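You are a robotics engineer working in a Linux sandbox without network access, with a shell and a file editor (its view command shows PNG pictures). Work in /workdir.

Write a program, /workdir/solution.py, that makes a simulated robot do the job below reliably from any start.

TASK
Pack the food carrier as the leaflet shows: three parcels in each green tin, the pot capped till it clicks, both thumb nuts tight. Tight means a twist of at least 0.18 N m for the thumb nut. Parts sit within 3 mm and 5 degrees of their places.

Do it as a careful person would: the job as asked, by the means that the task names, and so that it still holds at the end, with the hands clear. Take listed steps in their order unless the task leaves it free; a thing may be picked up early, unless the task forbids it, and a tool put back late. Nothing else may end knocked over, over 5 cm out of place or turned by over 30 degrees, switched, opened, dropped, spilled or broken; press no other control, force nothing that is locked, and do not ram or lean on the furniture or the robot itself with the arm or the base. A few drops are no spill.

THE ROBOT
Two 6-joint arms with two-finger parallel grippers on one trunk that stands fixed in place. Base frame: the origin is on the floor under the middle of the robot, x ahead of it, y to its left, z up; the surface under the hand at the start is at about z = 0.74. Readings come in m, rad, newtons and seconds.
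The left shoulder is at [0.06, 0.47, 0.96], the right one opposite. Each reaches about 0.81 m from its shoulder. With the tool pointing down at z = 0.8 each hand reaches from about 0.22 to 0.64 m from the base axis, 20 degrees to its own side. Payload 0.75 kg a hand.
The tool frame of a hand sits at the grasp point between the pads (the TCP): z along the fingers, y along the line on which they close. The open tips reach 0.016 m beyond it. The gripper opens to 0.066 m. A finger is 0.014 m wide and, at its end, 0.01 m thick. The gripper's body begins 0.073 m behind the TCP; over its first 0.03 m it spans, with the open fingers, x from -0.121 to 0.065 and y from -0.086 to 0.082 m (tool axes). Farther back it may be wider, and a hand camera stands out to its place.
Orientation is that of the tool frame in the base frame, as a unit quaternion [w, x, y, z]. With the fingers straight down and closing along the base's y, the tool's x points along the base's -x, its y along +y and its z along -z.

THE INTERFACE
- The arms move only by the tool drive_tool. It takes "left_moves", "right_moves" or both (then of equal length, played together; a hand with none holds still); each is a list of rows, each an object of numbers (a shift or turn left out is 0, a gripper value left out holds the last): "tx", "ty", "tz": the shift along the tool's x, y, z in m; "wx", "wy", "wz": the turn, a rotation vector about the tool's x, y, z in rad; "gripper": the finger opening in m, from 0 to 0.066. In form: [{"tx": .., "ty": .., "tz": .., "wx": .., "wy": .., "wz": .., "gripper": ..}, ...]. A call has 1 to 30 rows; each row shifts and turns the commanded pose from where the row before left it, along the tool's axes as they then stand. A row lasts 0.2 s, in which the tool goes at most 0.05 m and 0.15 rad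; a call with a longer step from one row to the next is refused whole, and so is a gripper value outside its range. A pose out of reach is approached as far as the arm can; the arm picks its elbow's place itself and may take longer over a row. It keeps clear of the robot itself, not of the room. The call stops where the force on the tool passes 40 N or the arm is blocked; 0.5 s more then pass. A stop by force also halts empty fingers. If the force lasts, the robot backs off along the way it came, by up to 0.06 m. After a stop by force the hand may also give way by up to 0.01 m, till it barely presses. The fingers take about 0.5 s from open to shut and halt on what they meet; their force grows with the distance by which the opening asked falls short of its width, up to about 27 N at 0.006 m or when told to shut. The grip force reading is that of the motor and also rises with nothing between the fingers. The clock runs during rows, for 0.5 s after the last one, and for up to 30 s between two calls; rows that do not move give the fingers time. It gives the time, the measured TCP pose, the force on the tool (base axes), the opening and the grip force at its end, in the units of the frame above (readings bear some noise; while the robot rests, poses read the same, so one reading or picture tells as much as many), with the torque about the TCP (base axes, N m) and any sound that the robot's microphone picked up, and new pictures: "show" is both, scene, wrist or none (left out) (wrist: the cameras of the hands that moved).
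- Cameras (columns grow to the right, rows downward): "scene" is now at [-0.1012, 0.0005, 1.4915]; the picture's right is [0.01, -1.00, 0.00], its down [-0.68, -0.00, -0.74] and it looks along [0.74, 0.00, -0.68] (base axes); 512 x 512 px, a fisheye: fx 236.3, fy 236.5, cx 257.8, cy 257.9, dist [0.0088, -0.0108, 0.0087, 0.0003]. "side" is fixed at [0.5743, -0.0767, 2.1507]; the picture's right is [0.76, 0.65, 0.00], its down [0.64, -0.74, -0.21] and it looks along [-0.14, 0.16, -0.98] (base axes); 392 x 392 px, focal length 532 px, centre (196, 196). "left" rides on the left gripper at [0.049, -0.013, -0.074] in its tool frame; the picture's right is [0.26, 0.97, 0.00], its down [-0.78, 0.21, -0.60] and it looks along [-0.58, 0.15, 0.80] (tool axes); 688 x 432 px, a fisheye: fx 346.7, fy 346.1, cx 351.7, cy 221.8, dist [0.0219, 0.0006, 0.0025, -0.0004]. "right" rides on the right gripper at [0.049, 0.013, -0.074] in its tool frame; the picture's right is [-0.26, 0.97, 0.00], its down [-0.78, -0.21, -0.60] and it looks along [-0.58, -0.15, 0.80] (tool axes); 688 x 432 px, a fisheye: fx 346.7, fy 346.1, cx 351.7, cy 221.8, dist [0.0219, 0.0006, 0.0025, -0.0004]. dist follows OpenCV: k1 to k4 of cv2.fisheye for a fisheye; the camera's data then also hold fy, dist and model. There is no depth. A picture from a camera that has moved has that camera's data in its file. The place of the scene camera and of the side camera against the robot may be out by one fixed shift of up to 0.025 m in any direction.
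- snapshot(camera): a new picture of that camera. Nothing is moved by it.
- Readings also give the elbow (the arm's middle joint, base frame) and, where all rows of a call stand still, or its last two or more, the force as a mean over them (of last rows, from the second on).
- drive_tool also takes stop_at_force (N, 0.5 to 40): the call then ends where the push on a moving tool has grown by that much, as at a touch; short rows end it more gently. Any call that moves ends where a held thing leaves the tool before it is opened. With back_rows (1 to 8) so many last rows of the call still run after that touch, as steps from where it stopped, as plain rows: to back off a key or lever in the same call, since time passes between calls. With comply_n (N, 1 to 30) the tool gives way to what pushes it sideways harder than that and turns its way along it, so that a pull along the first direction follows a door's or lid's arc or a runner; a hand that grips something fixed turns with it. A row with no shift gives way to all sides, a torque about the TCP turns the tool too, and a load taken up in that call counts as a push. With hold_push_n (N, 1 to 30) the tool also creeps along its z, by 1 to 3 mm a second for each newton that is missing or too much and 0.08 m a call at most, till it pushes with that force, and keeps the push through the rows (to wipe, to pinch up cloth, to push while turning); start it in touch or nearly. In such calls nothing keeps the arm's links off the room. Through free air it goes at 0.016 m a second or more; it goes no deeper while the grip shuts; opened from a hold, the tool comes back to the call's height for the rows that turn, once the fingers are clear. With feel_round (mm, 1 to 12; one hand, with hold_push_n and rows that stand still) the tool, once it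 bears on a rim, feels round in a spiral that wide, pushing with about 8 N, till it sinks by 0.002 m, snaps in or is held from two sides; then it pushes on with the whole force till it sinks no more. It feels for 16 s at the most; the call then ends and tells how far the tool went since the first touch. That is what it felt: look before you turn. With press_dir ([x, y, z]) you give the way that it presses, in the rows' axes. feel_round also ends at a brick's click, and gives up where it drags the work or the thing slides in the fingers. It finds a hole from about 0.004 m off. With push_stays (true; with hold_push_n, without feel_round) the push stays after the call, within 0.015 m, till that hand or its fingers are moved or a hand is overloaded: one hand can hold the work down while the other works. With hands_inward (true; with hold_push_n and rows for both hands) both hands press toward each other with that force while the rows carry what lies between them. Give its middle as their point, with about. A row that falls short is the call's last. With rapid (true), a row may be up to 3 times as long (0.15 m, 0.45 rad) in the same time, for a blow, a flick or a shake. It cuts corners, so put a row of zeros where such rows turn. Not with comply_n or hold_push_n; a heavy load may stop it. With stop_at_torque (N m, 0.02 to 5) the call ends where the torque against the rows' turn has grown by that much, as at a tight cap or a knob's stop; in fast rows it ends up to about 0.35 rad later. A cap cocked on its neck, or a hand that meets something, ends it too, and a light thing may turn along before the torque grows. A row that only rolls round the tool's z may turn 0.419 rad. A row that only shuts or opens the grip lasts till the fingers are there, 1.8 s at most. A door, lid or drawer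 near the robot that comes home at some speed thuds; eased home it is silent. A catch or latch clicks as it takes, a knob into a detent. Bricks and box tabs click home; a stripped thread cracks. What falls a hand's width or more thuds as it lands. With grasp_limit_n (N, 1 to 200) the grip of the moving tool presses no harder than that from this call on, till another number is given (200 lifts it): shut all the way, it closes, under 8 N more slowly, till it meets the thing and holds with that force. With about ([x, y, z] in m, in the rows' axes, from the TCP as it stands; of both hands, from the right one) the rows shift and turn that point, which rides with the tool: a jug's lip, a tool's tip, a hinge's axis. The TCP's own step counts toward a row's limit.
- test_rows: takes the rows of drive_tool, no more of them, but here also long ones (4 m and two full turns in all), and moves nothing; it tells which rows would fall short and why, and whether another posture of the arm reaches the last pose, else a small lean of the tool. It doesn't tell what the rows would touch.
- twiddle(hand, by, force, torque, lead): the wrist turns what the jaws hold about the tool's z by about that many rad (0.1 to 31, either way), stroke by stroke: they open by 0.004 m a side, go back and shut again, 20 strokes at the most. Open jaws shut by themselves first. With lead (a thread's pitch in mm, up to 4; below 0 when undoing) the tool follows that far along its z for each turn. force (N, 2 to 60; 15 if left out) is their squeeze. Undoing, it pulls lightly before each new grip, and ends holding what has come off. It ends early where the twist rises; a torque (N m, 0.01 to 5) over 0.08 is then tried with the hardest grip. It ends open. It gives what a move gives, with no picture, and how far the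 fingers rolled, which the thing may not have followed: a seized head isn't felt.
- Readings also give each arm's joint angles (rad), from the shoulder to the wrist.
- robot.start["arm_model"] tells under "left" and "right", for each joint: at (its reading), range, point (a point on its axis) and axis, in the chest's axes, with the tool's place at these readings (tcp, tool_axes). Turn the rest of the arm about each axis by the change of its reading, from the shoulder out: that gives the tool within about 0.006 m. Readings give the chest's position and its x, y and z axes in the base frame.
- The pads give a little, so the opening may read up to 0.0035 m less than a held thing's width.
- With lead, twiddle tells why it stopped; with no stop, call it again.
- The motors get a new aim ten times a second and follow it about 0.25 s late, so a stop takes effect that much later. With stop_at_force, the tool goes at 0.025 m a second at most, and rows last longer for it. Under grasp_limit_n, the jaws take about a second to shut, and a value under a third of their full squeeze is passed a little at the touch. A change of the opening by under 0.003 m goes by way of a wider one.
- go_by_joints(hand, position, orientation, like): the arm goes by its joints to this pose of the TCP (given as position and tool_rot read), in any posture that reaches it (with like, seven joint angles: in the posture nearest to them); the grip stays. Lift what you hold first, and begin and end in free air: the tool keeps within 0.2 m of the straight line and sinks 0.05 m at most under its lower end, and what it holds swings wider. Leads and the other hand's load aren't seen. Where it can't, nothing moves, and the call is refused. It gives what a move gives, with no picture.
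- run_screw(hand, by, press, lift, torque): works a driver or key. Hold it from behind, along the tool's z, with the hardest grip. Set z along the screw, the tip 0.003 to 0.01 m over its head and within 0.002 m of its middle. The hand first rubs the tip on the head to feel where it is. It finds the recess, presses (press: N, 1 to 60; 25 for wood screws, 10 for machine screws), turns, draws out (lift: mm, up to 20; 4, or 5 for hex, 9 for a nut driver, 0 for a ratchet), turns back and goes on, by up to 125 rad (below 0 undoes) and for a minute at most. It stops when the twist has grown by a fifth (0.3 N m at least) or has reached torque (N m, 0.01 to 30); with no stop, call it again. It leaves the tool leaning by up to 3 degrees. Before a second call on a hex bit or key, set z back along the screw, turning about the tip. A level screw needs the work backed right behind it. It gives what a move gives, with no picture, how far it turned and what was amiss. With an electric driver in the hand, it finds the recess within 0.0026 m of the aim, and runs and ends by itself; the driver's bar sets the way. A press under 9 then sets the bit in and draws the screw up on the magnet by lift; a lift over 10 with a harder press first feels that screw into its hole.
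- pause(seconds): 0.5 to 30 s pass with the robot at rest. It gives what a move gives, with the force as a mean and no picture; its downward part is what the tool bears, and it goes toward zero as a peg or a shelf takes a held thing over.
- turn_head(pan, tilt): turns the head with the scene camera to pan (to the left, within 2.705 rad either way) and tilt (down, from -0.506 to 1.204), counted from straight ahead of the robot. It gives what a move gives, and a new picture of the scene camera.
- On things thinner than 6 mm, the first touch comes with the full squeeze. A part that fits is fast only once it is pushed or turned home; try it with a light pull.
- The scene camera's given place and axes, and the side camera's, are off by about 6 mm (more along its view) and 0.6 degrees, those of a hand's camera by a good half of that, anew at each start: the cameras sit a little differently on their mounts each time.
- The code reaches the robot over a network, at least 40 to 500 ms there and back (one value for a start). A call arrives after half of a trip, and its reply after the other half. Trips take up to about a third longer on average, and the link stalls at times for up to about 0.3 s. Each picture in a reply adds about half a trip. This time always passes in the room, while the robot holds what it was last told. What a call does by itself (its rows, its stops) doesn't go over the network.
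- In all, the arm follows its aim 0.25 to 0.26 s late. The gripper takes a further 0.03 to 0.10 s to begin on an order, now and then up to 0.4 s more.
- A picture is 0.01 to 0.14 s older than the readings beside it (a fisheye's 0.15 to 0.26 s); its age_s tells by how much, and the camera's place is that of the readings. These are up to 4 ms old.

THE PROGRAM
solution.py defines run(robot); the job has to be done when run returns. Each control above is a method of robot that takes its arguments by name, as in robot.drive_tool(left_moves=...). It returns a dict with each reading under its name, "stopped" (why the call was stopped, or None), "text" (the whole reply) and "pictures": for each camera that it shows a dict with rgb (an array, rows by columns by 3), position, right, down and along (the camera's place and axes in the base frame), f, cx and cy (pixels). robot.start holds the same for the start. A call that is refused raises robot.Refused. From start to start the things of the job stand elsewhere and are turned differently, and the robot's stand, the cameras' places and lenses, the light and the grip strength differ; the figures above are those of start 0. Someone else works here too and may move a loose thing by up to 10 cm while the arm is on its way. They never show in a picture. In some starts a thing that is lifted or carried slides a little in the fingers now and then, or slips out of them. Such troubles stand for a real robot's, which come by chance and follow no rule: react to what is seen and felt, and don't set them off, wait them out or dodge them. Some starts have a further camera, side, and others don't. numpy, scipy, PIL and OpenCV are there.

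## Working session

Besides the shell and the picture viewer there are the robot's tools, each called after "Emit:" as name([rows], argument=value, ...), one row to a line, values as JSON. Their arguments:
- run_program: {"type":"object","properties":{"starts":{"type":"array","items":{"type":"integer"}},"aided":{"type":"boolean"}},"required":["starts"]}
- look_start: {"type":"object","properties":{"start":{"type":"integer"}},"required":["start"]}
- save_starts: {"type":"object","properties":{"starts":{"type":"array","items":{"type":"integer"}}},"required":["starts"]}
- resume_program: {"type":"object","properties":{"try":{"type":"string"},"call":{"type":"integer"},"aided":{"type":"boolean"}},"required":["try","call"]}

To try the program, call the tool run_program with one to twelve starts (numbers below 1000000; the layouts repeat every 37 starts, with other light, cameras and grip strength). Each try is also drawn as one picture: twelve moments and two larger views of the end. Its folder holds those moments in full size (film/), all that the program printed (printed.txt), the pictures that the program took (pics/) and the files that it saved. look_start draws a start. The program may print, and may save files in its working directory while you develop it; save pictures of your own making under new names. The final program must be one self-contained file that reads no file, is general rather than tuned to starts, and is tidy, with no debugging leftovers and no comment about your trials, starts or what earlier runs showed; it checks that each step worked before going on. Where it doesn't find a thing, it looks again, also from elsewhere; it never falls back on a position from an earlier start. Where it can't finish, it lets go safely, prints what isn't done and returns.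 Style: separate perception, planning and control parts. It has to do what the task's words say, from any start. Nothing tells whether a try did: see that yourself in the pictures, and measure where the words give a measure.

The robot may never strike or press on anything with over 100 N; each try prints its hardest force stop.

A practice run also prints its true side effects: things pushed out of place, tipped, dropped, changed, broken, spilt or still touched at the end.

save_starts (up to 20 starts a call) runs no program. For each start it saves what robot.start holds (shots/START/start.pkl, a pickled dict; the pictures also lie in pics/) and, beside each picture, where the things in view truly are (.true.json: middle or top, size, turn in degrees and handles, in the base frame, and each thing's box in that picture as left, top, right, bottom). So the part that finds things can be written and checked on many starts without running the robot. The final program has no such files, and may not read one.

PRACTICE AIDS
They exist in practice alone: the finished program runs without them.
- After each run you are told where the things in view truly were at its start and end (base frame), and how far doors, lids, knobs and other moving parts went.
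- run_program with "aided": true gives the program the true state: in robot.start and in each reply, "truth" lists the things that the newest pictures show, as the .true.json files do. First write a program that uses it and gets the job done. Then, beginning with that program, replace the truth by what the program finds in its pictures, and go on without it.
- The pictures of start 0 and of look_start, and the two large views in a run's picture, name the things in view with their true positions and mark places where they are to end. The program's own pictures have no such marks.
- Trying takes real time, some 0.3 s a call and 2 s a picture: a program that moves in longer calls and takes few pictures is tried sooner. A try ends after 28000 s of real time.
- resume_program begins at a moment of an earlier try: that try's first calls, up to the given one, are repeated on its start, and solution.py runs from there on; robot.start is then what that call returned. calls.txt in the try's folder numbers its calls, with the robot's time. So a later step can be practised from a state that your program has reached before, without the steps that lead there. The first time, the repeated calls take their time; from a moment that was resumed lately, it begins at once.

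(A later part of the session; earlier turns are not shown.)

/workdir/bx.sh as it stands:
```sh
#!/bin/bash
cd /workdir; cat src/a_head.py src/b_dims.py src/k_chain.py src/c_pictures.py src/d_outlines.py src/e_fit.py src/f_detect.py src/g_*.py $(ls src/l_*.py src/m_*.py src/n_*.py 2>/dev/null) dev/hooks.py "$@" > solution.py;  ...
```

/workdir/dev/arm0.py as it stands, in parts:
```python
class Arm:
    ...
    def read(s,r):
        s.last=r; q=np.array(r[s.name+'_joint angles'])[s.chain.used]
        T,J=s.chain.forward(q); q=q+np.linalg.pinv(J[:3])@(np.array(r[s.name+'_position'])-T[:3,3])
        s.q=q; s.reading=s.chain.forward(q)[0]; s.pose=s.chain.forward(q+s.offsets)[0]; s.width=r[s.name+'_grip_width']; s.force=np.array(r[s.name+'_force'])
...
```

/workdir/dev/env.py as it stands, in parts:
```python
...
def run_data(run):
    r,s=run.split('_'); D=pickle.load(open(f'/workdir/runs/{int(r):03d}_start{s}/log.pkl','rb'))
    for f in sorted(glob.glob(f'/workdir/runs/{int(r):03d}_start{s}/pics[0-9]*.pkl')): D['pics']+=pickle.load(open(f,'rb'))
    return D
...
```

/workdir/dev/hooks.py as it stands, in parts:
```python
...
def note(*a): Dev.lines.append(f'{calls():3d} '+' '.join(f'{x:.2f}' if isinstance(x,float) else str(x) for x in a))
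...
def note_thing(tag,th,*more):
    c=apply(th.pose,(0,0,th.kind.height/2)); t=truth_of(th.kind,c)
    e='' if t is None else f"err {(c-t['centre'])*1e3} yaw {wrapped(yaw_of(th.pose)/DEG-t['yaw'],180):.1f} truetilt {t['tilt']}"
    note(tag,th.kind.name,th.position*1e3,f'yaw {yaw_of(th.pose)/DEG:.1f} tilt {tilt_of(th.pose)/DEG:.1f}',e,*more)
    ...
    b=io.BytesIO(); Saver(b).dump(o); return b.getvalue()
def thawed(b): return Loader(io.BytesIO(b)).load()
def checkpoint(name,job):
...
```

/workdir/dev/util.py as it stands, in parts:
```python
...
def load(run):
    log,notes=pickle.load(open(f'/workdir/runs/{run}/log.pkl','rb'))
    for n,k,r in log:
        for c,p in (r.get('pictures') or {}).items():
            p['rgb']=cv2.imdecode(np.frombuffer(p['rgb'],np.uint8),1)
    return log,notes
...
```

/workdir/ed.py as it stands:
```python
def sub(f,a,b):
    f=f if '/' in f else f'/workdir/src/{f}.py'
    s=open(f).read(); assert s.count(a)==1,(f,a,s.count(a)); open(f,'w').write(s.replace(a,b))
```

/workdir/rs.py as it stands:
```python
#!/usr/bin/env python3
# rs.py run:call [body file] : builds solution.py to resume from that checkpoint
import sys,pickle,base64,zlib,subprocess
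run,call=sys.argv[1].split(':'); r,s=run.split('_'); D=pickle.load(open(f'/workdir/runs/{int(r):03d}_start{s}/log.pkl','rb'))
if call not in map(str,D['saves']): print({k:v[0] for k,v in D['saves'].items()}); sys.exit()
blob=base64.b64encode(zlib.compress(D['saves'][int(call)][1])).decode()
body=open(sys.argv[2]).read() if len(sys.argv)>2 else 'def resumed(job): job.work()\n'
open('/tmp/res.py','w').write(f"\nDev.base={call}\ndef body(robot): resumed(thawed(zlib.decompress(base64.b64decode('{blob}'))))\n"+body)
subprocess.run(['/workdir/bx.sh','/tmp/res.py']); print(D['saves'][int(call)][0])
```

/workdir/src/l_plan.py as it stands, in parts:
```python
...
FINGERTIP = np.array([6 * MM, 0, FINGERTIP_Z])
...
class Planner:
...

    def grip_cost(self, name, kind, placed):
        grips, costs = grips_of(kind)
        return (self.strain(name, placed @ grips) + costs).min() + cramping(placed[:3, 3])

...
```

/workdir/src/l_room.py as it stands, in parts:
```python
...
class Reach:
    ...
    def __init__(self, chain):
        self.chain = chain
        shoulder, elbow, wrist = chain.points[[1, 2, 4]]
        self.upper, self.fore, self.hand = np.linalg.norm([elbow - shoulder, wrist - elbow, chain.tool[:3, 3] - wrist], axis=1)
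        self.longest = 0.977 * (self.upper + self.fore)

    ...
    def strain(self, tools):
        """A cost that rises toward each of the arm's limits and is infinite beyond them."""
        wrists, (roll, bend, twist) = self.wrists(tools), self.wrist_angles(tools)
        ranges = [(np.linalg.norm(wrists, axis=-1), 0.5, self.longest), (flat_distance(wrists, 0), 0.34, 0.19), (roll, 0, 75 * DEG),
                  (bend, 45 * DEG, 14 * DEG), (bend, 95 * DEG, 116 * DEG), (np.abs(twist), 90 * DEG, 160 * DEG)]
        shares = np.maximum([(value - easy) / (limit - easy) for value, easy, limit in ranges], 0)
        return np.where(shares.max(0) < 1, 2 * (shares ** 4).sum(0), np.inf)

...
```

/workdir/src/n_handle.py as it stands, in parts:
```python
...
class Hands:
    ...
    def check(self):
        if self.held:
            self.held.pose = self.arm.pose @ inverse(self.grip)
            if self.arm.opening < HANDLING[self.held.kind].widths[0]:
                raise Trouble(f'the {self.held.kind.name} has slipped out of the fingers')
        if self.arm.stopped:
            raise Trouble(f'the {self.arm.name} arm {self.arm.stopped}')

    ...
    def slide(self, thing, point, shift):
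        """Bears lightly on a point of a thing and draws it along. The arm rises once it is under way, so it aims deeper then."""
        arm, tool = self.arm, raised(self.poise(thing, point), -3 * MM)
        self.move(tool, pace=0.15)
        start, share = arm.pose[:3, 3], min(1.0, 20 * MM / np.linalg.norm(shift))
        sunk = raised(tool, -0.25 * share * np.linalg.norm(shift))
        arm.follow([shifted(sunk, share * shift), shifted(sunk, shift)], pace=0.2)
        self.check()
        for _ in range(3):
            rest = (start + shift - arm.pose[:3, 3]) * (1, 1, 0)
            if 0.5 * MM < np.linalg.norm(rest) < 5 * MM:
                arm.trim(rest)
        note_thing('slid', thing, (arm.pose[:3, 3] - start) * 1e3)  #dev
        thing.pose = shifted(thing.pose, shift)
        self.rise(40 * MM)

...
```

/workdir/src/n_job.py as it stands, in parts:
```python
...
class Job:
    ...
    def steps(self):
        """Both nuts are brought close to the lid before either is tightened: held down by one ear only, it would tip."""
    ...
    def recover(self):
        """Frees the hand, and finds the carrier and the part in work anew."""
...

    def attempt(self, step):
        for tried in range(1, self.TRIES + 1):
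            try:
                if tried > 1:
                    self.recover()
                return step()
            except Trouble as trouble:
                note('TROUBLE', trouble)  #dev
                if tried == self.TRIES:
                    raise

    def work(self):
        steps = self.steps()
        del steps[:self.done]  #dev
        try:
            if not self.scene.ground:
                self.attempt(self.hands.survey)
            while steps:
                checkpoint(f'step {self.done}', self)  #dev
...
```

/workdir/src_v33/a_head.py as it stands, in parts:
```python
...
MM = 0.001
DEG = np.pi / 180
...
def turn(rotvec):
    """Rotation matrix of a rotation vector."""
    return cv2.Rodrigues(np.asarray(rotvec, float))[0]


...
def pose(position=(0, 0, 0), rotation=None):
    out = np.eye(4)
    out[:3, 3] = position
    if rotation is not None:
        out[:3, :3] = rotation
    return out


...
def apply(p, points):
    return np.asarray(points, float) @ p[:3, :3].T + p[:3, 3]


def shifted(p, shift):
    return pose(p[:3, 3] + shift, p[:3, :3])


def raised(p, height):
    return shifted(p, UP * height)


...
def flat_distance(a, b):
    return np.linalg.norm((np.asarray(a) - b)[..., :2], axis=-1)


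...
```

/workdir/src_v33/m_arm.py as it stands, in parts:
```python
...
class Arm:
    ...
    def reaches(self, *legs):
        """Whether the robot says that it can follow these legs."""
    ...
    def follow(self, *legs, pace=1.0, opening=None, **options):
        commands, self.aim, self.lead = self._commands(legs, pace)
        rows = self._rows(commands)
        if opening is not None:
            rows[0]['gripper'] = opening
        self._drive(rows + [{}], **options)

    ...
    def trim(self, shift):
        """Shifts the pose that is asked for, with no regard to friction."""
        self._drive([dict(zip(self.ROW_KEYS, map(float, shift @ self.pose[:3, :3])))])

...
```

```bash
cd /workdir && cp -r src src_v35 && python3 - <<'E'
from ed import sub
sub('l_plan','''    def grip_cost(self, name, kind, placed):''','''    def end_of_slide(self, name, tool, shift):
        """The tool's pose after a shift, pitched about its fingertips as little as the wrist allows."""
        pitches = sorted(np.arange(-40, 41, 5) * DEG, key=abs)
        tools = np.array([shifted(tool, shift) @ pose(FINGERTIP, turn((0, pitch, 0))) @ pose(-FINGERTIP) for pitch in pitches])
        return tools[np.isfinite(self.reaches[name].strain(tools)).argmax()]

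    def grip_cost(self, name, kind, placed):''')
sub('n_handle','''        start, share = arm.pose[:3, 3], min(1.0, 20 * MM / np.linalg.norm(shift))
        sunk = raised(tool, -0.25 * share * np.linalg.norm(shift))
        arm.follow([shifted(sunk, share * shift), shifted(sunk, shift)], pace=0.2)
        self.check()
        for _ in range(3):
            rest = (start + shift - arm.pose[:3, 3]) * (1, 1, 0)
            if 0.5 * MM < np.linalg.norm(rest) < 5 * MM:
                arm.trim(rest)
        note_thing('slid', thing, (arm.pose[:3, 3] - start) * 1e3)  #dev''','''        start, share = apply(arm.pose, FINGERTIP), min(1.0, 20 * MM / np.linalg.norm(shift))
        sunk = raised(tool, -0.25 * share * np.linalg.norm(shift))
        arm.follow([self.planner.end_of_slide(arm.name, sunk, part * shift) for part in (share, 1)], pace=0.2)
        self.check()
        for _ in range(3):
            rest = (start + shift - apply(arm.pose, FINGERTIP)) * (1, 1, 0)
            if 0.5 * MM < np.linalg.norm(rest) < 5 * MM:
                arm.trim(rest)
        note_thing('slid', thing, (apply(arm.pose, FINGERTIP) - start) * 1e3)  #dev''')
sub('l_room','''        self.chain = chain
        shoulder,''','''        self.chain, self.shunned = chain, []
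        shoulder,''')
sub('l_room','''        """A cost that rises toward each of the arm's limits and is infinite beyond them."""''','''        """A cost that rises toward each of the arm's limits and is infinite beyond them, and near poses that are to be shunned."""''')
sub('l_room','''        return np.where(shares.max(0) < 1, 2 * (shares ** 4).sum(0), np.inf)''','''        alike = [(flat_distance(tools[..., :3, 3], other[:3, 3]) < 25 * MM)
                 & ((tools[..., :3, :3] * other[:3, :3]).sum((-2, -1)) > 1 + 2 * np.cos(12 * DEG)) for other in self.shunned]
        return np.where(shares.max(0) < 1, 2 * (shares ** 4).sum(0) + 3 * sum(alike), np.inf)''')
sub('n_job','''    def attempt(self, step):
        for tried in range(1, self.TRIES + 1):
            try:
                if tried > 1:
                    self.recover()
                return step()
            except Trouble as trouble:
                note('TROUBLE', trouble)  #dev
                if tried == self.TRIES:
                    raise
''','''    def attempt(self, step):
        """Tries a step till it works. Where the same trouble comes again, the next plan shuns the pose that it came in."""
        troubles = []
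        for reach in self.hands.planner.reaches.values():
            reach.shunned = []
        while True:
            try:
                if troubles:
                    self.recover()
                return step()
            except Trouble as trouble:
                note('TROUBLE', trouble)  #dev
                if str(trouble) in troubles:
                    self.hands.reach.shunned.append(self.hands.arm.pose)
                troubles.append(str(trouble))
                if len(troubles) == self.TRIES:
                    raise
''')
E
sed -i 's/^def thawed(b): return Loader(io.BytesIO(b)).load()/Reach.shunned=[]\ndef thawed(b): return Loader(io.BytesIO(b)).load()/' dev/hooks.py
cat src/a_head.py | sed -n 1,108p; cat src/g_track.py; ./rs.py 035_380:0
```

```text
"""Packs the food carrier: tins, parcels, pot, cap, lid and thumb nuts, in the leaflet's order.

Poses are 4x4 matrices in the base frame; lengths are in m and angles in rad.
"""
import contextlib
import functools
import itertools
from dataclasses import dataclass

import cv2
import numpy as np
from scipy.signal import fftconvolve
from scipy.spatial.transform import Rotation

MM = 0.001
DEG = np.pi / 180
UP = np.array([0.0, 0.0, 1.0])


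# ======================================================================================
# Geometry
# ======================================================================================

def turn(rotvec):
    """Rotation matrix of a rotation vector."""
    return cv2.Rodrigues(np.asarray(rotvec, float))[0]


def rotvec_of(matrix):
    skew = np.array([matrix[2, 1] - matrix[1, 2], matrix[0, 2] - matrix[2, 0], matrix[1, 0] - matrix[0, 1]]) / 2
    cosine, sine = (np.trace(matrix[:3, :3]) - 1) / 2, np.linalg.norm(skew) + 1e-15
    return skew * np.arctan2(sine, cosine) / sine if cosine > 0 else Rotation.from_matrix(matrix[:3, :3]).as_rotvec()


def pose(position=(0, 0, 0), rotation=None):
    out = np.eye(4)
    out[:3, 3] = position
    if rotation is not None:
        out[:3, :3] = rotation
    return out


def upright(x, y, z, yaw=0.0):
    return pose((x, y, z), turn(UP * yaw))


def inverse(p):
    return pose(-p[:3, :3].T @ p[:3, 3], p[:3, :3].T)


def apply(p, points):
    return np.asarray(points, float) @ p[:3, :3].T + p[:3, 3]


def shifted(p, shift):
    return pose(p[:3, 3] + shift, p[:3, :3])


def raised(p, height):
    return shifted(p, UP * height)


def at_height(p, z):
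    return raised(p, z - p[2, 3])


def nudged(p, step):
    """The pose shifted by step[:3] and turned about its own origin by step[3:], in the outer axes."""
    return pose(p[:3, 3] + step[:3], turn(step[3:]) @ p[:3, :3])


def difference(a, b):
    """The step that nudges pose b onto pose a."""
    return np.r_[a[:3, 3] - b[:3, 3], rotvec_of(a[:3, :3] @ b[:3, :3].T)]


def yaw_of(p):
    return np.arctan2(p[1, 0], p[0, 0])


def tilt_of(p):
    return np.arccos(min(1.0, abs(p[2, 2])))


def wrapped(angle, period=2 * np.pi):
    return (angle + period / 2) % period - period / 2


def unit(v):
    return v / (np.linalg.norm(v, axis=-1, keepdims=True) + 1e-12)


def dot(a, b):
    return (a * b).sum(-1)


def flat_distance(a, b):
    return np.linalg.norm((np.asarray(a) - b)[..., :2], axis=-1)


def heading(angle):
    angle = np.asarray(angle, float)
    return np.stack([np.cos(angle), np.sin(angle), 0 * angle], -1)


def tool_down(position, yaw=0.0, pitch=0.0):
    """A tool pose with the fingers down; the hand's camera looks along the yaw, and a pitch swings the tips that way."""
    return pose(position, turn(UP * yaw) @ turn((0, -pitch, 0)) @ np.diag([-1.0, 1.0, -1.0]))


# ======================================================================================
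# Perception: following the parts
# ======================================================================================

NEEDED = {FRAME: 1, GREEN_TIN: 2, SAUCE_TIN: 1, LID: 1, PARCEL: 6, POT: 1, CAP: 1, NUT: 2}


def spread_of(shift, lift, tilt, yaw):
    """How far a thing may be from where it is expected: shifts in mm, turns in degrees."""
    return np.array([shift * MM, shift * MM, lift * MM, tilt * DEG, tilt * DEG, yaw * DEG])


def refit(picture, things, spread, pivot=None, shown=None, reaches=(12, 6, 3, 3), least=0.4, rough=()):
    """Fits things that move as one to a picture of the shown ones. Returns how well the first of those fits; at 0, nothing has changed."""
    shown = shown or things
    group = Group(things, shown[0].position if pivot is None else pivot, spread)
    if rough:
        fit([Sighting(picture, shown[0], ('rim', 'rim outside'), group)], [group], rough)
    sightings = [Sighting(picture, thing, ('tip',) if thing.kind is FRAME and k else None, group) for k, thing in enumerate(shown)]
    fit(sightings, [group], reaches)
    of_all, of_visible = sightings[0].support(within=max(2.5, picture.size_of(1.2 * MM, shown[0].position)))
    note_fit(*sightings)  #dev
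    note('  fit', shown[0].kind.name, md(group.error()), 'support', of_all, of_visible)  #dev
    if of_all > least and of_visible > 0.5:
        return sightings[0].quality()
    group.move(difference(group.expected, group.pose))
    return 0.0


def refit_from(steps, picture, things, spread, shown=None):
    """Fits things from each of these first steps in turn. A later fit is believed only if it is clearly better."""
    start = Group(things, (shown or things)[0].position, spread)
    best, poses = 0.0, [thing.pose for thing in things]
    for step in steps:
        start.pose = start.expected
        start.move(step)
        quality = refit(picture, things, spread, shown=shown)
        if quality > 1.1 * best:
            best, poses = quality, [thing.pose for thing in things]
    for thing, placed in zip(things, poses):
        thing.pose = placed
    return best


SMALL_SHIFTS = [np.zeros(6), *(np.r_[heading(angle * DEG) * 3 * MM, 0, 0, 0] for angle in range(0, 360, 60))]

# Ever larger ways in which a held thing may have slid, each with the pixels over which its edges are first sought.
SLIDES = [(spread_of(0.5, 0.5, 0.4, 0.5), ()), (spread_of(1, 1.5, 0.5, 3), (16, 8)), (spread_of(1, 2, 4, 4), (24, 12, 6)),
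          (spread_of(3, 6, 12, 12), (60, 40, 24, 12, 6))]


def refit_held(picture, thing, pad):
    """Fits a thing that is held at the pad to a picture. A larger slide is believed only if it fits clearly better."""
    expected, best = thing.pose, 0.0
    for spread, rough in SLIDES:
        trial = Thing(thing.kind, expected)
        quality = refit(picture, [trial], spread, pad, reaches=(5, 3, 3), least=0.12, rough=rough)
        note('    slide', float(quality))  #dev
        if quality > 1.2 * best:
            thing.pose, best = trial.pose, quality
    return best > 0


def posture(tilt, height):
    """The pose of a nut that is tilted so far, with its middle at this height over the origin."""
    return pose(UP * height, turn((0, tilt, 0))) @ pose(-NUT_MIDDLE)


NUT_MIDDLE = UP * NUT.height / 2
STANDING, LEANING, LYING, OVERTURNED = (posture(tilt * DEG, height * MM) for tilt, height in ((0, 8), (38, 10.5), (90, 12.5), (180, 8)))


def is_toppled(thing):
    return thing.kind is NUT and thing.pose[2, 2] < np.cos(25 * DEG)


def fallen_nut(pictures, spot):
    """The nut at this spot on the ground, in the posture that fits the pictures best, and how well it does."""
    best = (-1.0, None)
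    TRIALS.clear()  #dev
    for rest, yaws in ((STANDING, 1), (OVERTURNED, 1), (LEANING, 12), (LYING, 12)):
        for yaw in np.arange(yaws) * 2 * np.pi / yaws:
            nut, qualities = Thing(NUT, upright(*spot, yaw) @ rest), []
            for picture in pictures:
                group = Group([nut], apply(nut.pose, NUT_MIDDLE), spread_of(5, 0.5, 0.2, 15))
                sighting = Sighting(picture, nut, group=group)
                fit([sighting], [group], (16, 8, 4, 3, 3))
                qualities.append(sighting.quality())
            TRIALS.append((np.mean(qualities), np.arccos(rest[2, 2]) / DEG, yaw_of(nut.pose @ inverse(rest)) / DEG, qualities))  #dev
            best = max(best, (np.mean(qualities), nut), key=lambda entry: entry[0])
    note('postures', {round(t[1]): round(float(t[0]), 2) for t in sorted(TRIALS, key=lambda t: t[0])})  #dev
    return best


TRIALS = []  #dev


class Scene:
    """What is known of the table: the ground, the loose parts, and the carrier, which is the frame with all that is packed."""

    def __init__(self):
        self.ground, self.loose, self.carrier = None, [], []

    @property
    def things(self):
        return self.loose + self.carrier

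    @property
    def frame(self):
        return self.carrier[0]

    @property
    def tiers(self):
        return [thing for thing in self.carrier if thing.kind in ROUND_PARTS]

    @property
    def next_tier_height(self):
        return FIRST_TIER_Z + TIER_HEIGHT * (len(self.tiers) - 1)

    def chart(self, survey):
        things = survey.settle()
        self.ground = Ground(survey.pictures, things)
        note('found', [(t.kind.name, t.votes) for t in things])  #dev
        for kind, count in NEEDED.items():
            self.loose += [thing for thing in things if thing.kind is kind and not self.ground.behind_leaflet(thing.position)][:count]
        for thing in self.loose:
            if thing.kind not in ROUND_PARTS:
                thing.pose = at_height(thing.pose, self.ground.level(thing.position))

    def pack(self, thing):
        self.loose.remove(thing)
        self.carrier.append(thing)

    def is_at_rod(self, point):
        return self.tiers[-1].kind is LID and flat_distance(point, apply(self.frame.pose, RODS)).min() < 12 * MM

    def level(self, kind, point):
        """The height at which a thing of this kind would lie at this spot."""
        if self.carrier:
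            foot, top = self.frame.position[2], self.carrier[-1]
            if kind in ROUND_PARTS and flat_distance(point, self.frame.position) < 20 * MM:
                return foot + self.next_tier_height
            if kind is NUT and self.is_at_rod(point):
                return foot + (NUT_SEAT_Z + NUT_START_Z) / 2
            if kind is CAP and top.kind is POT and flat_distance(point, top.position) < 25 * MM:
                return top.position[2] + CAP_SEAT_Z
        floors = [thing.position[2] + (S.lid_top_z if thing.kind is LID else TIN_FLOOR_Z) for thing in self.things
                  if thing.kind in ROUND_PARTS and kind not in ROUND_PARTS and flat_distance(point, thing.position) < S.bead_r]
        return max([TABLE_Z if kind in ROUND_PARTS else float(self.ground.level(point)), *floors])

    def is_new(self, thing):
        alike = [other for other in self.things if other.kind is thing.kind or {other.kind, thing.kind} == {POT, CAP} and other in self.loose]
        return all(np.linalg.norm(other.position - thing.position) > 15 * MM for other in alike) and not self.ground.behind_leaflet(thing.position)

    def discover(self, picture, kind, near):
        """The unknown thing of this kind that the picture shows nearest to a point, or None."""
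        found, fallen = [], []
        for foot in {TABLE_Z, self.level(kind, near)}:
            for sighting in detect(picture, [kind], ROUGHLY_ON_TABLE, foot):
                level = self.level(kind, picture.on_plane(sighting.middle, sighting.thing.position[2] + kind.level))
                found.append(Thing(kind, upright(*picture.on_plane(sighting.middle, level + kind.level)[:2], level, yaw_of(sighting.thing.pose))))
            if kind is NUT:
                fallen += [Thing(NUT, at_height(guess, self.level(NUT, guess[:3, 3]))) for guess in PlanView(picture).patches(NUT, foot, 0.35)]
        for thing in sorted(filter(self.is_new, found), key=lambda thing: flat_distance(thing.position, near)):
            if kind.yaw_marks:
                find_yaw(thing, [picture])
            if refit(picture, [thing], spread_of(3, 0.5, 0.2, 5), reaches=(6, 3, 3)):
                return thing
        for thing in sorted(filter(self.is_new, fallen), key=lambda thing: flat_distance(thing.position, near))[:2]:
            quality, nut = fallen_nut([picture], thing.position)
            if quality > 0.6:
                return nut
        return None

    def has_moved(self, picture):
        """Whether a picture that shows a part of the carrier proves that it has gone. Else its pose is refined."""
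        shown = self.tiers[-1:] + self.tiers[:-1][:1]
        if refit(picture, self.carrier, spread_of(1, 0.1, 0.01, 0.01), shown=shown, least=0.08, reaches=(6, 3, 3)):
            return False
        sighting = Sighting(picture, shown[0], ('rim',))
        sighting.measure(4)
        return sighting.visible.mean() > 0.3 and sighting.support(within=3)[1] < 0.25

    def follow_carrier(self, picture):
        """Whether the picture shows the carrier from above. Its pose is brought up to date."""
        covers = [thing for thing in self.loose if thing.kind in ROUND_PARTS and flat_distance(thing.position, self.frame.position) < 20 * MM]
        things, tiers = self.carrier + covers, self.tiers + covers
        top, shown = tiers[-1], tiers[-1:] + tiers[:-1][:1]
        spread = spread_of(3, 0.1, 0.02, 2)
        if not refit(picture, things, spread, shown=shown):
            shifts = [(sighting.thing.position - top.position) * (1, 1, 0) for sighting in detect(picture, [top.kind], foot=top.position[2])]
            if not refit_from([np.r_[shift, 0, 0, 0] for shift in shifts if np.linalg.norm(shift) < 0.12], picture, things, spread, shown):
                return False
        turned = wrapped(best_turn(top, [picture]), np.pi)
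        if abs(turned) > 3 * DEG:
            refit_from([np.zeros(6), np.r_[np.zeros(5), turned]], picture, things, spread, shown)
        return True

    def follow_rods(self, picture):
        """Corrects the carrier's pose by the tips of its rods alone."""
        group = Group(self.carrier, self.frame.position, spread_of(1, 0.1, 0.01, 0.7))
        sighting = Sighting(picture, self.frame, ('tip',), group)
        fit([sighting], [group], (4, 3, 3))
        note_fit(sighting)  #dev
        note('  rods', md(group.error()), sighting.support('tip'))  #dev
{46: 'step 0', 51: 'step 1', 86: 'step 2', 136: 'step 3', 168: 'step 4', 222: 'step 5', 255: 'step 6', 286: 'step 7', 340: 'step 8'}
```

```bash
cd /workdir && cat > /tmp/body.py <<'E'
def resumed(job):
    all_steps=job.steps(); job.steps=lambda: all_steps[:9]
    global checkpoint
    checkpoint=lambda *a: None
    job.work()
E
./rs.py 035_380:340 /tmp/body.py
```

```text
step 8
```

Emit:
resume_program(try="035_start380", call=340, aided=true)

```text
start 380: the program ran to its end; ended at 848 s after 77 calls; force stops 0; side effects: none; picture: runs/036_start380/film.png
truly, at the start (base frame, m): carrier frame middle [0.375, 0.319, 0.809], turned -88.0 degrees; ribbed tin middle [0.409, 0.57, 0.759], turned -90.0 degrees; steamed leaf parcel middle [0.334, 0.113, 0.753], turned -94.0 degrees; steamed leaf parcel middle [0.393, 0.106, 0.753], turned -101.0 degrees; steamed leaf parcel middle [0.453, 0.099, 0.753], turned -95.0 degrees; ribbed tin middle [0.615, 0.61, 0.759], turned -112.0 degrees; steamed leaf parcel middle [0.356, 0.02, 0.753], turned 43.0 degrees; steamed leaf parcel middle [0.542, -0.031, 0.749], turned -12.0 degrees; steamed leaf parcel middle [0.641, -0.037, 0.749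], turned -85.0 degrees; sauce tin middle [0.565, 0.352, 0.759], turned -88.0 degrees; chilli paste pot middle [0.342, -0.109, 0.753], turned 10.0 degrees; carrier lid middle [0.586, 0.125, 0.762], turned -90.0 degrees; pot cap middle [0.503, -0.148, 0.745], turned 22.0 degrees; thumb nut middle [0.657, -0.163, 0.748], turned -70.0 degrees; thumb nut middle [0.469, -0.217, 0.748], turned 156.0 degrees; noodle dish middle [0.364, -0.49, 0.754], turned -90.0 degrees
truly, at the end (base frame, m): carrier frame middle [0.376, 0.319, 0.809], turned -89.0 degrees; ribbed tin middle [0.375, 0.319, 0.766], turned -89.0 degrees; steamed leaf parcel middle [0.374, 0.318, 0.76], turned 90.0 degrees; steamed leaf parcel middle [0.409, 0.32, 0.76], turned -90.0 degrees; steamed leaf parcel middle [0.341, 0.318, 0.76], turned -89.0 degrees; ribbed tin middle [0.376, 0.318, 0.805], turned -89.0 degrees; steamed leaf parcel middle [0.376, 0.317, 0.799], turned -88.0 degrees; steamed leaf parcel middle [0.411, 0.321, 0.8], turned 90.0 degrees; steamed leaf parcel middle [0.341, 0.317, 0.798], turned -89.0 degrees; sauce tin middle [0.565, 0.352, 0.759], turned -88.0 degrees; chilli paste pot middle [0.342, -0.109, 0.753], turned 10.0 degrees; carrier lid middle [0.586, 0.125, 0.762], turned -90.0 degrees; pot cap middle [0.503, -0.148, 0.745], turned 22.0 degrees; thumb nut middle [0.657, -0.163, 0.748], turned -70.0 degrees; thumb nut middle [0.469, -0.217, 0.748], turned 156.0 degrees; press cradle middle [0.4, -0.34, 0.748], turned -90.0 degrees
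The carrier is packed: the cap has clicked and both thumb nuts are tight.
```

```bash
cd /workdir; cat runs/036_start380/notes.txt | grep -v ' fit \| slide \|test ok' | cut -c1-170
```

```text
342   l p [ 329.5  500.  1028.6] e [-0.5 -0.  -1.4 -0.2  0.  -0.1] F [ 4.  -0.7  4.7] w 65.70 
343   r p [ 297.8 -352.6 1029.2] e [-0.5 -1.2 -2.1 -0.4  0.3 -0.3] F [-0.7 -0.1 -0.4] w 0.10 
344 pull parcel right [-95.9 -72.2   0. ]
345   r p [ 297.7 -352.6 1029.1] e [-0.6 -1.2 -2.2 -0.4  0.4 -0.3] F [-1.2 -0.2 -0.5] w 66.20 
347   r p [576.  -92.2 809.4] e [-1.5 -2.4 -7.8 -0.7  0.6 -0.2] F [3.3 2.2 4.2] w 66.20 
348 seen parcel [641.7 -33.1 740. ] yaw 95.1 tilt 0.0 err [ 0.7  3.9 -0.5] yaw 0.1 truetilt 0
349   r p [574.8 -93.4 804.1] e [-1.2 -1.2 -5.4 -0.3  0.5 -0. ] F [3.9 2.7 2.1] w 0.80 
352   r p [636.6 -37.2 800.5] e [ 0.5  0.1 -2.  -0.3  0.2  0. ] F [-9.5 -5.9  4.3] w 0.80 
353   r p [635.1 -37.6 782.5] e [-0.9 -0.3  0.   0.1  0.4 -0.1] F [0.4 1.  4.6] w 0.80 
354   r p [637.8 -36.  773.2] e [ 1.8  1.3  3.7  0.1 -0.5  0.3] F [-9.9 -7.8  5.9] w 0.80 
355   r p [ 545.5 -105.5  773.8] e [ 3.1  2.3  8.3  0.6 -1.2  0.2] F [12.4  9.6 -5.6] w 0.80 
356   r p [ 543.5 -107.1  773.7] e [ 1.1  0.7  8.2  0.5 -1.1  0.2] F [13.2  9.4 -4.9] w 0.80 
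357   r p [ 543.3 -107.2  773.8] e [ 0.9  0.6  8.3  0.5 -1.1  0.2] F [ 8.2  6.1 -5.2] w 0.80 
358   r p [ 543.3 -107.2  773.9] e [ 0.9  0.6  8.4  0.5 -1.1  0.2] F [ 2.8  1.3 -4.4] w 0.80 
358 slid parcel [641.7 -33.1 740. ] yaw 95.1 tilt 0.0  [-96.6 -72.8  -0.3]
359   r p [ 542.  -107.8  805.2] e [-1.3 -0.6 -8.6 -0.6  0.8  0.2] F [ 1.2 -0.2 -8.1] w 0.80 
360   r p [ 542.6 -107.8  806.7] e [-0.7 -0.6 -7.2 -0.7  0.7  0.1] F [ 0.4 -0.8 -7.4] w 66.00 
364   r p [ 498.4 -148.1  944.4] e [ 0.8  0.5 -4.6 -0.2  0.3  0.1] F [2.1 1.4 6.2] w 66.00 
365 found parcel [ 548.7 -104.3  740. ] yaw 96.4 tilt 0.0 err [ 1.7  1.7 -0.5] yaw 0.4 truetilt 0
366   r p [ 497.9 -148.4  940. ] e [-0.4 -0.4 -4.4 -0.3  0.4  0.1] F [-0.7  0.4  1.6] w 41.90 
368   r p [ 497.9 -148.5  939.8] e [-0.4 -0.5 -4.6 -0.3  0.4 -0. ] F [-4.9 -3.8  0.1] w 33.10 
369 plan parcel right relay 8.24 tilt 25.00 grip [ 3.1  0.  22. ] goal [360.  48. 744.]
370   r p [ 497.9 -148.6  939.6] e [-0.4 -0.6 -4.8 -0.4  0.5 -0. ] F [-3.1 -2.9  0.4] w 66.00 
372   r p [ 549.2 -113.9  817.7] e [-0.5 -0.1 -1.5 -0.   0.1  0. ] F [2.1 1.7 4.4] w 66.00 
373 seen parcel [ 547.6 -104.5  740.1] yaw 96.2 tilt 0.0 err [ 0.6  1.5 -0.4] yaw 0.2 truetilt 0
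374   r p [ 548.8 -101.3  782.1] e [ 1.5  0.1 -0.9 -0.2  0.1  0. ] F [-12.7  -6.8   3.2] w 41.70 
375 near parcel [ 547.5 -103.9  740.1] yaw 96.4 tilt 0.0 err [ 0.5  2.1 -0.4] yaw 0.4 truetilt 0
376   r p [ 545.  -101.8  760.9] e [-2.1 -1.  -1.2 -0.1  0.3  0. ] F [-2.6 -1.6  4.5] w 41.70 
377   r p [ 545.1 -101.7  760.7] e [-2.  -0.9 -1.4 -0.1  0.2  0. ] F [4.3 1.3 3.8] w 28.40 
378   r p [ 545.7 -101.1  796. ] e [-1.4 -0.4 -1.  -0.1  0.3  0.1] F [ 1.   1.3 -7.5] w 28.40 
379 held parcel [ 546.4 -103.7  775.6] yaw 96.5 tilt 0.3 err [0.4 2.3 0.1] yaw -0.5 truetilt 0
381   r p [363.9  46.5 783. ] e [ 2.  -3.4 -1.4 -0.4 -0.6 -0.3] F [-1.1 -0.7  4.1] w 28.40 
382 held parcel [362.2  44.5 762.9] yaw 35.7 tilt 0.7 err [-0.9  1.5  1.4] yaw -0.3 truetilt 1
383   r p [362.5  51.4 765.8] e [ 0.6  1.5  1.7 -0.1  0.   0.1] F [ -6.8 -15.1   5.4] w 28.40 
384   r p [362.9  51.8 765.9] e [ 1.   1.9  1.8 -0.  -0.1  0.2] F [ -6.5 -14.8   3.6] w 40.20 
385   r p [362.1  51.9 809.3] e [-0.8  0.1 -1.6  0.   0.3 -0.1] F [ 2.4  4.1 -8.3] w 40.20 
387   r p [ 299.  -351.7 1029.4] e [-1.  -1.7 -0.6  1.1  0.3  0.1] F [3.9 1.7 5.2] w 40.20 
388   l p [ 328.4  499.9 1025.9] e [-1.1 -0.1 -2.7 -0.2  0.4  0. ] F [-3.9 -1.4 -2. ] w 42.40 
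390   l p [ 328.5  500.  1026. ] e [-1.   0.  -2.6 -0.2  0.4  0. ] F [-3.2 -0.5 -2.2] w 32.50 
391 plan parcel left direct 2.66 tilt 5.00 grip [-2.4  0.  22.2] goal [341.5 319.9 801.9]
392   l p [ 328.5  500.  1026.1] e [-1.   0.  -2.5 -0.2  0.4  0. ] F [-1.  -0.8 -1.3] w 65.70 
394   l p [361.2  51.6 842.5] e [ 0.5  2.1 16.3  1.1 -0.1  0.3] F [ 2.1 -2.4  3.4] w 65.70 
395   l p [360.9  52.2 821. ] e [ 0.2  2.7 -5.2  1.2 -0.1  0.1] F [ 1.8 -2.1  3.9] w 65.70 
396 seen parcel [362.5  50.5 743.9] yaw 36.6 tilt 0.0 err [ 0.5  2.5 -0.6] yaw 0.6 truetilt 0
397   l p [360.6  48.8 787. ] e [ 0.1 -0.2 -0.2  0.   0.  -0.4] F [ 1.2 -2.5  3.9] w 42.20 
398 near parcel [362.5  50.6 744. ] yaw 36.7 tilt 0.0 err [ 0.5  2.6 -0.5] yaw 0.7 truetilt 0
399   l p [360.5  49.3 765.1] e [ 0.   0.1 -1.1 -0.1  0.2  0.1] F [ 2.7 -3.4  3.4] w 42.20 
400   l p [360.2  49.6 764. ] e [-0.3  0.4 -2.2 -0.1  0.2  0.5] F [ 0.3 -0.6  3.6] w 28.30 
401   l p [359.4  50.2 797.9] e [-1.1  1.1 -3.3  0.2  0.6  0.1] F [ 0.1 -0.3 -8.2] w 28.30 
402 held parcel [361.   51.2 778.4] yaw 36.6 tilt 0.5 err [ 0.1  2.2 -0.1] yaw 0.6 truetilt 1
404   l p [340.3 316.7 853.7] e [-0.9 -1.2 -0.3 -1.  -0.   0.2] F [ 2.2 -1.6  5.9] w 28.30 
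405 held parcel [340.6 318.4 834.6] yaw 92.4 tilt 1.5 err [0.5 2.6 0.1] yaw 0.4 truetilt 1
405 base green tin [376.9 320.9 785.1] yaw 92.1 tilt 0.3 err [-0.2  3.  -0.9] yaw 1.1 truetilt 2
406   l p [341.1 318.6 834. ] e [-0.4  1.   0.9 -0.2  0.1  0.3] F [3.2 0.4 4.8] w 28.30 
407 held parcel [341.3 320.6 814.9] yaw 92.5 tilt 0.5 err [0.3 2.6 0.4] yaw 0.5 truetilt 0
407 base green tin [376.8 320.9 785.2] yaw 92.1 tilt 0.3 err [-0.3  2.9 -0.8] yaw 1.1 truetilt 2
408   l p [340.8 317.2 828.4] e [-0.7 -0.5 -0.8  0.1  0.   0. ] F [2.4 0.2 5. ] w 28.30 
409   l p [341.2 317.2 825.1] e [-0.3 -0.5  0.6  0.2  0.1  0.1] F [ 0.7 -0.2  3.6] w 28.30 
410   l p [341.3 317.2 825.1] e [-0.2 -0.5  0.6  0.2  0.1  0.1] F [ 0.8 -0.5  0.9] w 32.20 
411   l p [340.9 317.5 869.1] e [-0.4  0.4 -1.  -0.1  0.1 -0.2] F [ 0.1 -0.9 -8.1] w 32.20 
412   l p [342.1 317.  869.3] e [ 0.8 -0.1 -0.8 -0.2 -0.3 -0.2] F [ 3.7 -1.3  1.1] w 66.10 
414   l p [395.9 327.7 942. ] e [ 1.4  0.3 -0.6 -0.  -0.1 -0.2] F [ 1.9 -0.6  4.7] w 66.10 
415 frame frame [376.1 320.2 739.7] yaw 90.9 tilt 0.1 err [ 0.   1.1 -0.3] yaw -0.1 truetilt 0
415 packed parcel [341.8 319.1 789.6] yaw 90.8 tilt 0.3 err [0.8 2.2 0.1] yaw -0.2 truetilt 3 [ 1.2 -0.3 -0.1 -0.  -0.  -0.4]
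417   l p [ 329.2  500.  1029. ] e [-0.8 -0.  -1.  -0.4  0.1 -0. ] F [2.  0.1 5.2] w 66.10 
417 rss 185
```

```bash
cd /workdir && export OMP_NUM_THREADS=1 OPENBLAS_NUM_THREADS=1; cat > /tmp/t3.py <<'E'
exec(open('/workdir/dev/env.py').read())
for run,idx in (('035_380',(222,255,286,330,340,481)),('036_380',(340,341,348,365,396,402,405,415))):
    D=run_data(run)
    for i in idx:
        T=[r['truth'] for n,k,r in D['log'][:i-D['base']+1] if r.get('truth')]
        if T: print(run,i,[(t['name'][-3:],[round(x*1e3) for x in t['centre']],t['tilt']) for t in T[-1] if np.hypot(t['centre'][0]-.375,t['centre'][1]-.319)<.06])
E
python3 /tmp/t3.py; ls -la runs/036_start380 runs/035_start380 | head -40
```

```text
035_380 222 [('ame', [376, 319, 809], 0), ('tin', [375, 319, 766], 0), ('cel', [375, 319, 760], 0), ('cel', [409, 320, 760], 0), ('cel', [340, 318, 760], 0)]
035_380 255 [('ame', [376, 319, 809], 0), ('tin', [375, 319, 766], 0), ('cel', [375, 319, 760], 0), ('cel', [409, 320, 760], 0), ('cel', [340, 318, 760], 0), ('tin', [375, 319, 804], 0)]
035_380 286 [('ame', [376, 319, 809], 0), ('tin', [375, 319, 766], 0), ('cel', [375, 319, 760], 0), ('cel', [409, 320, 760], 0), ('cel', [340, 318, 760], 0), ('tin', [375, 319, 804], 0), ('cel', [375, 317, 798], 0)]
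035_380 330 [('ame', [376, 319, 809], 0), ('tin', [375, 319, 766], 0), ('cel', [375, 319, 760], 0), ('cel', [409, 320, 760], 0), ('cel', [340, 318, 760], 0), ('tin', [375, 319, 804], 0), ('cel', [375, 317, 798], 0), ('cel', [408, 319, 844], 1)]
035_380 340 [('ame', [376, 319, 809], 0), ('tin', [375, 319, 766], 0), ('cel', [375, 319, 760], 0), ('cel', [409, 320, 760], 0), ('cel', [340, 318, 760], 0), ('tin', [377, 319, 804], 0), ('cel', [377, 318, 798], 0), ('cel', [411, 321, 798], 0)]
035_380 481 [('ame', [376, 319, 809], 0), ('tin', [375, 319, 766], 0), ('cel', [375, 319, 760], 0), ('cel', [409, 320, 760], 0), ('cel', [340, 318, 760], 0), ('tin', [377, 319, 804], 0), ('cel', [377, 318, 798], 0), ('cel', [411, 321, 798], 0)]
036_380 340 [('ame', [376, 319, 809], 0), ('tin', [376, 320, 766], 0), ('cel', [375, 319, 760], 0), ('cel', [410, 321, 760], 0), ('cel', [342, 318, 760], 0), ('tin', [377, 318, 805], 2), ('cel', [377, 317, 799], 2), ('cel', [413, 322, 799], 2)]
036_380 341 [('ame', [376, 319, 809], 0), ('tin', [376, 320, 766], 0), ('cel', [375, 319, 760], 0), ('cel', [410, 321, 760], 0), ('cel', [342, 318, 760], 0), ('tin', [377, 318, 805], 2), ('cel', [377, 317, 799], 2), ('cel', [413, 322, 799], 2)]
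036_380 348 [('ame', [376, 319, 809], 0), ('tin', [376, 320, 766], 0), ('cel', [375, 319, 760], 0), ('cel', [410, 321, 760], 0), ('cel', [342, 318, 760], 0), ('tin', [377, 318, 805], 2), ('cel', [377, 317, 799], 2), ('cel', [413, 322, 799], 2)]
036_380 365 [('ame', [376, 319, 809], 0), ('tin', [376, 320, 766], 0), ('cel', [375, 319, 760], 0), ('cel', [410, 321, 760], 0), ('cel', [342, 318, 760], 0), ('tin', [377, 318, 805], 2), ('cel', [377, 317, 799], 2), ('cel', [413, 322, 799], 2)]
036_380 396 [('ame', [376, 319, 809], 0), ('tin', [376, 320, 766], 0), ('cel', [375, 319, 760], 0), ('cel', [410, 321, 760], 0), ('cel', [342, 318, 760], 0), ('tin', [377, 318, 805], 2), ('cel', [377, 317, 799], 2), ('cel', [413, 322, 799], 2)]
036_380 402 [('ame', [376, 319, 809], 0), ('tin', [376, 320, 766], 0), ('cel', [375, 319, 760], 0), ('cel', [410, 321, 760], 0), ('cel', [342, 318, 760], 0), ('tin', [377, 318, 805], 2), ('cel', [377, 317, 799], 2), ('cel', [413, 322, 799], 2)]
036_380 405 [('ame', [376, 319, 809], 0), ('tin', [376, 320, 766], 0), ('cel', [375, 319, 760], 0), ('cel', [410, 321, 760], 0), ('cel', [342, 318, 760], 0), ('tin', [377, 318, 805], 2), ('cel', [377, 317, 799], 2), ('cel', [413, 322, 799], 2), ('cel', [340, 316, 843], 1)]
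036_380 415 [('ame', [376, 319, 809], 0), ('tin', [375, 319, 766], 0), ('cel', [374, 318, 760], 0), ('cel', [409, 320, 760], 0), ('cel', [341, 318, 760], 0), ('tin', [376, 318, 805], 3), ('cel', [376, 317, 799], 3), ('cel', [411, 321, 800], 3), ('cel', [341, 317, 798], 3)]
runs/035_start380:
total 52284
drwxr-xr-x   4 agent agent     4096 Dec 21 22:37 .
drwxr-xr-x 134 agent agent     4096 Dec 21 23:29 ..
-rw-r--r--   1 agent agent    10621 Jan  1  1970 calls.txt
drwxr-xr-x   2 agent agent     4096 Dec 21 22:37 film
-rw-r--r--   1 agent agent  1053621 Jan  1  1970 film.png
-rw-r--r--   1 agent agent 20350774 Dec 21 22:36 log.pkl
-rw-r--r--   1 agent agent    52966 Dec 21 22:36 notes.txt
drwxr-xr-x   2 agent agent     4096 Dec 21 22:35 pics
-rw-r--r--   1 agent agent 15539891 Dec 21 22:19 pics0.pkl
-rw-r--r--   1 agent agent 14976145 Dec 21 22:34 pics1.pkl
-rw-r--r--   1 agent agent  1388500 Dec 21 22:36 pics2.pkl
-rw-r--r--   1 agent agent      254 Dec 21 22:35 printed.txt
-rw-r--r--   1 agent agent   134080 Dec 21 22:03 solution.py

runs/036_start380:
total 6400
drwxr-xr-x   4 agent agent    4096 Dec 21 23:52 .
drwxr-xr-x 134 agent agent    4096 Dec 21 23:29 ..
-rw-r--r--   1 agent agent    9180 Jan  1  1970 calls.txt
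drwxr-xr-x   2 agent agent    4096 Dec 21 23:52 film
-rw-r--r--   1 agent agent 1048601 Jan  1  1970 film.png
-rw-r--r--   1 agent agent  328319 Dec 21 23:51 log.pkl
-rw-r--r--   1 agent agent    8659 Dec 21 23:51 notes.txt
drwxr-xr-x   2 agent agent    4096 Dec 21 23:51 pics
-rw-r--r--   1 agent agent 4418878 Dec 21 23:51 pics0.pkl
-rw-r--r--   1 agent agent      74 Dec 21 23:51 printed.txt
-rw-r--r--   1 agent agent  701737 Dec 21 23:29 solution.py
```

```bash
cd /workdir && export OMP_NUM_THREADS=1 OPENBLAS_NUM_THREADS=1; cat > /tmp/t4.py <<'E'
import pickle,glob,numpy as np,sys
for f in sorted(glob.glob('/workdir/runs/0[23]*_start*/log.pkl')):
    if int(f.split('/')[-2][:3])<27: continue
    try: D=pickle.load(open(f,'rb'))
    except Exception as e: continue
    out=[];last=None
    for i,(n,k,r) in enumerate(D['log']):
        T=r.get('truth')
        if not T: continue
        F=[t for t in T if t['name']=='carrier frame']
        if not F: continue
        c=np.array(F[0]['centre']); 
        tins=sorted([t for t in T if t['name'] in('ribbed tin','sauce tin','carrier lid') and np.hypot(*(np.array(t['centre'])-c)[:2])<.01],key=lambda t:t['centre'][2])
        s=[]
        for t,z in zip(tins,(.766,.804,.842,.883)):
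            d=np.array(t['centre'])-c; dz=t['centre'][2]-z
            if abs(dz)<.004 and (t['tilt']>=1 or np.hypot(*d[:2])>.0024): s.append((round(z*1e3),round(dz*1e3),t['tilt']))
        if s!=last and (s or last): out.append(f"{i+D['base']}:{s}")
        last=s
    print(f.split('/')[-2],len(D['log']),' '.join(out).replace(', ',',')[:330])
E
python3 /tmp/t4.py; cat src/b_dims.py
```

```text
027_start122 47 
027_start200 47 
027_start201 47 
027_start202 47 
027_start203 47 
027_start204 47 
027_start205 47 
027_start206 47 
027_start207 47 
027_start208 47 
027_start209 47 
027_start210 47 
028_start1 454 
029_start211 126 
029_start212 119 
030_start213 201 
030_start214 197 
030_start215 343 
031_start223 480 74:[(766,1,1)] 75:[] 191:[(804,1,1)] 192:[]
031_start225 2047 74:[(766,1,1)] 75:[]
031_start231 930 263:[(804,2,2)] 264:[] 433:[(842,1,1)] 434:[] 800:[(883,1,1)] 806:[(842,0,1),(883,1,1)] 818:[]
031_start241 2015 
031_start242 1037 203:[(804,1,1)] 204:[] 913:[(883,1,1)] 931:[]
031_start243 893 271:[(804,2,3)] 272:[(804,0,1)] 412:[(804,1,1)] 440:[(804,0,1),(842,1,1)] 441:[(804,0,1),(842,0,1)] 571:[(804,0,1),(842,0,1),(883,0,1)] 636:[(804,1,1),(842,1,1),(883,1,1)] 637:[(804,0,1),(842,0,1),(883,0,1)] 649:[(804,1,1),(842,1,1),(883,1,1)] 650:[(804,0,1),(842,0,1),(883,0,1)] 760:[(804,0,1),(842,0,1),(883,1,1)] 767:[(804,0,1)
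031_start246 873 745:[(883,1,1)] 763:[]
031_start248 504 74:[(766,1,1)] 75:[] 226:[(804,1,1)] 227:[]
031_start252 422 93:[(766,1,1)] 94:[] 219:[(804,1,1)] 220:[]
031_start257 431 74:[(766,1,1)] 75:[] 204:[(804,1,1)] 205:[]
032_start225 44 
033_start223 927 78:[(766,1,1)] 79:[] 229:[(804,2,2)] 230:[] 457:[(842,1,1)] 458:[] 797:[(883,1,1)] 811:[]
033_start225 896 237:[(804,1,1)] 238:[] 425:[(842,1,1)] 426:[] 781:[(842,1,1),(883,1,1)] 790:[]
033_start241 931 81:[(766,1,1)] 82:[] 812:[(883,1,1)] 823:[]
033_start248 911 240:[(804,1,1)] 241:[] 780:[(883,1,1)] 792:[]
033_start252 922 802:[(883,1,1)] 808:[(842,0,1),(883,1,1)] 818:[]
033_start257 853 80:[(766,1,1)] 81:[] 198:[(804,1,1)] 199:[] 732:[(883,1,1)] 739:[(842,0,1),(883,1,1)] 749:[]
034_start298 1042 79:[(766,3,3)] 80:[] 243:[(804,2,5)] 244:[(804,2,3)] 402:[(804,1,2)] 476:[(804,1,1)] 509:[(804,1,1),(842,1,1)] 510:[(804,1,1),(842,0,1)] 563:[(804,0,1),(842,0,1)] 682:[(804,0,1),(842,0,1),(883,0,1)] 746:[(804,0,1),(842,0,1),(883,1,1)] 747:[(804,0,1),(842,0,1),(883,0,1)] 960:[]
034_start300 1002 79:[(766,1,1)] 80:[] 871:[(883,1,1)] 877:[(842,0,1),(883,1,1)] 887:[(842,1,1),(883,1,1)] 888:[]
034_start303 962 214:[(804,1,1)] 215:[] 406:[(842,1,1)] 407:[] 837:[(883,1,1)] 854:[]
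034_start304 966 281:[(804,1,1)] 282:[] 842:[(883,1,1)] 853:[]
034_start309 920 79:[(766,1,1)] 80:[] 801:[(883,1,1)] 812:[]
034_start310 894 78:[(766,1,1)] 79:[] 425:[(842,1,1)] 426:[] 664:[(766,0,1),(804,0,1),(842,0,1),(883,1,1)] 665:[] 776:[(842,0,1),(883,1,1)] 777:[(842,1,1),(883,1,1)] 787:[]
034_start323 1004 807:[(883,1,1)] 819:[]
035_start370 949 78:[(766,1,1)] 79:[] 230:[(804,1,1)] 231:[] 829:[(883,1,1)] 846:[]
035_start375 950 254:[(804,1,1)] 255:[] 448:[(842,1,1)] 449:[] 602:[(883,1,1)] 603:[] 809:[(883,1,1)] 816:[(842,1,1),(883,1,1)] 829:[] 853:[(766,1,1),(804,1,1),(842,0,1),(883,1,1)] 854:[]
035_start376 935 78:[(766,1,1)] 79:[] 820:[(883,1,1)] 830:[]
035_start380 482 
035_start382 1094 267:[(804,2,1)] 268:[] 512:[(842,1,1)] 513:[] 666:[(883,1,1)] 667:[] 944:[(883,1,1)] 959:[]
035_start398 1009 462:[(842,1,1)] 463:[] 887:[(883,1,1)] 899:[]
036_start380 78 340:[(804,1,2)] 410:[(804,1,3)]


# ======================================================================================
# The parts. Each has its origin in the middle of its foot and its x along its length.
# ======================================================================================

TABLE_Z = 0.74


class S:
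    """The sizes of the parts as a camera sees their edges: _r is a radius, _t half a thickness, _z a height over the foot."""

    # The frame: a round plate with two tabs, on which the rods stand.
    plate_r, plate_z, tab_x, tab_y = 69.64 * MM, 5.39 * MM, 91.65 * MM, 11.63 * MM
    rod_x, rod_z, tip_r = 79.04 * MM, 137.8 * MM, 1.96 * MM
    # A tin: its rolled rim, its two ears and the ribs on its floor.
    bead_r, bead_z, bead_t = 65.07 * MM, 35.58 * MM, 1.49 * MM
    ear_r, hole_r, ear_z = 9.44 * MM, 4.57 * MM, 29.32 * MM
    rib_y, rib_half, rib_z = 17.36 * MM, 1.83 * MM, 10.12 * MM
    # The lid and its handle.
    lid_bead_r, lid_bead_z, lid_bead_t = 65.41 * MM, 3.1 * MM, 0.93 * MM
    lid_ear_z, lid_top_z, handle_r, handle_z = 2.78 * MM, 12 * MM, 5.73 * MM, 34.54 * MM
    # A thumb nut: a disc on a hub.
    nut_r, nut_foot, nut_z = 13.12 * MM, 2.92 * MM, 13.66 * MM
    hub_r, hub_foot, bore_r = 6.7 * MM, -1.5 * MM, 3.77 * MM
    # The pot and its cap.
    pot_r, pot_z, mouth_r = 24.49 * MM, 24.44 * MM, 22.69 * MM
    cap_r, cap_foot, cap_z = 27.33 * MM, -0.51 * MM, 8.01 * MM
    # A parcel: half its length and width, its height, how much thinner its ends are and how round its edges.
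    parcel_x, parcel_y, parcel_z, parcel_slope, parcel_round = 31.62 * MM, 14.28 * MM, 14.99 * MM, 5.56 * MM, 3.73 * MM


TRAY_HALF_SIZE, TRAY_FLOOR_Z, TRAY_RIM_Z = np.array([100 * MM, 92.5 * MM]), TABLE_Z + 4 * MM, TABLE_Z + 10 * MM
LEAFLET_HALF_WIDTH, LEAFLET_HEIGHT, LEAFLET_LEAN = 0.21, 0.265, 30 * DEG
PLATFORM_FRONT_X, PLATFORM_TOP_Z = 0.178, 0.838
RODS = np.array([(-S.rod_x, 0, 0), (S.rod_x, 0, 0)])
WIDEST_OPENING = 66 * MM
FIRST_TIER_Z, TIER_HEIGHT, TIN_FLOOR_Z, LANE_PITCH, CAP_SEAT_Z = 7 * MM, 38 * MM, 4.5 * MM, 35 * MM, 18.5 * MM
THREAD_PITCH = 1 * MM
# Heights over the frame's foot: a nut on the lid, a nut on the first thread, and the lowest that the fingertips may go there.
NUT_SEAT_Z, NUT_START_Z, OVER_LID_Z = 126.5 * MM, 132.5 * MM, 133.5 * MM
ALL_THE_WAY = NUT_SEAT_Z - 5 * MM
```

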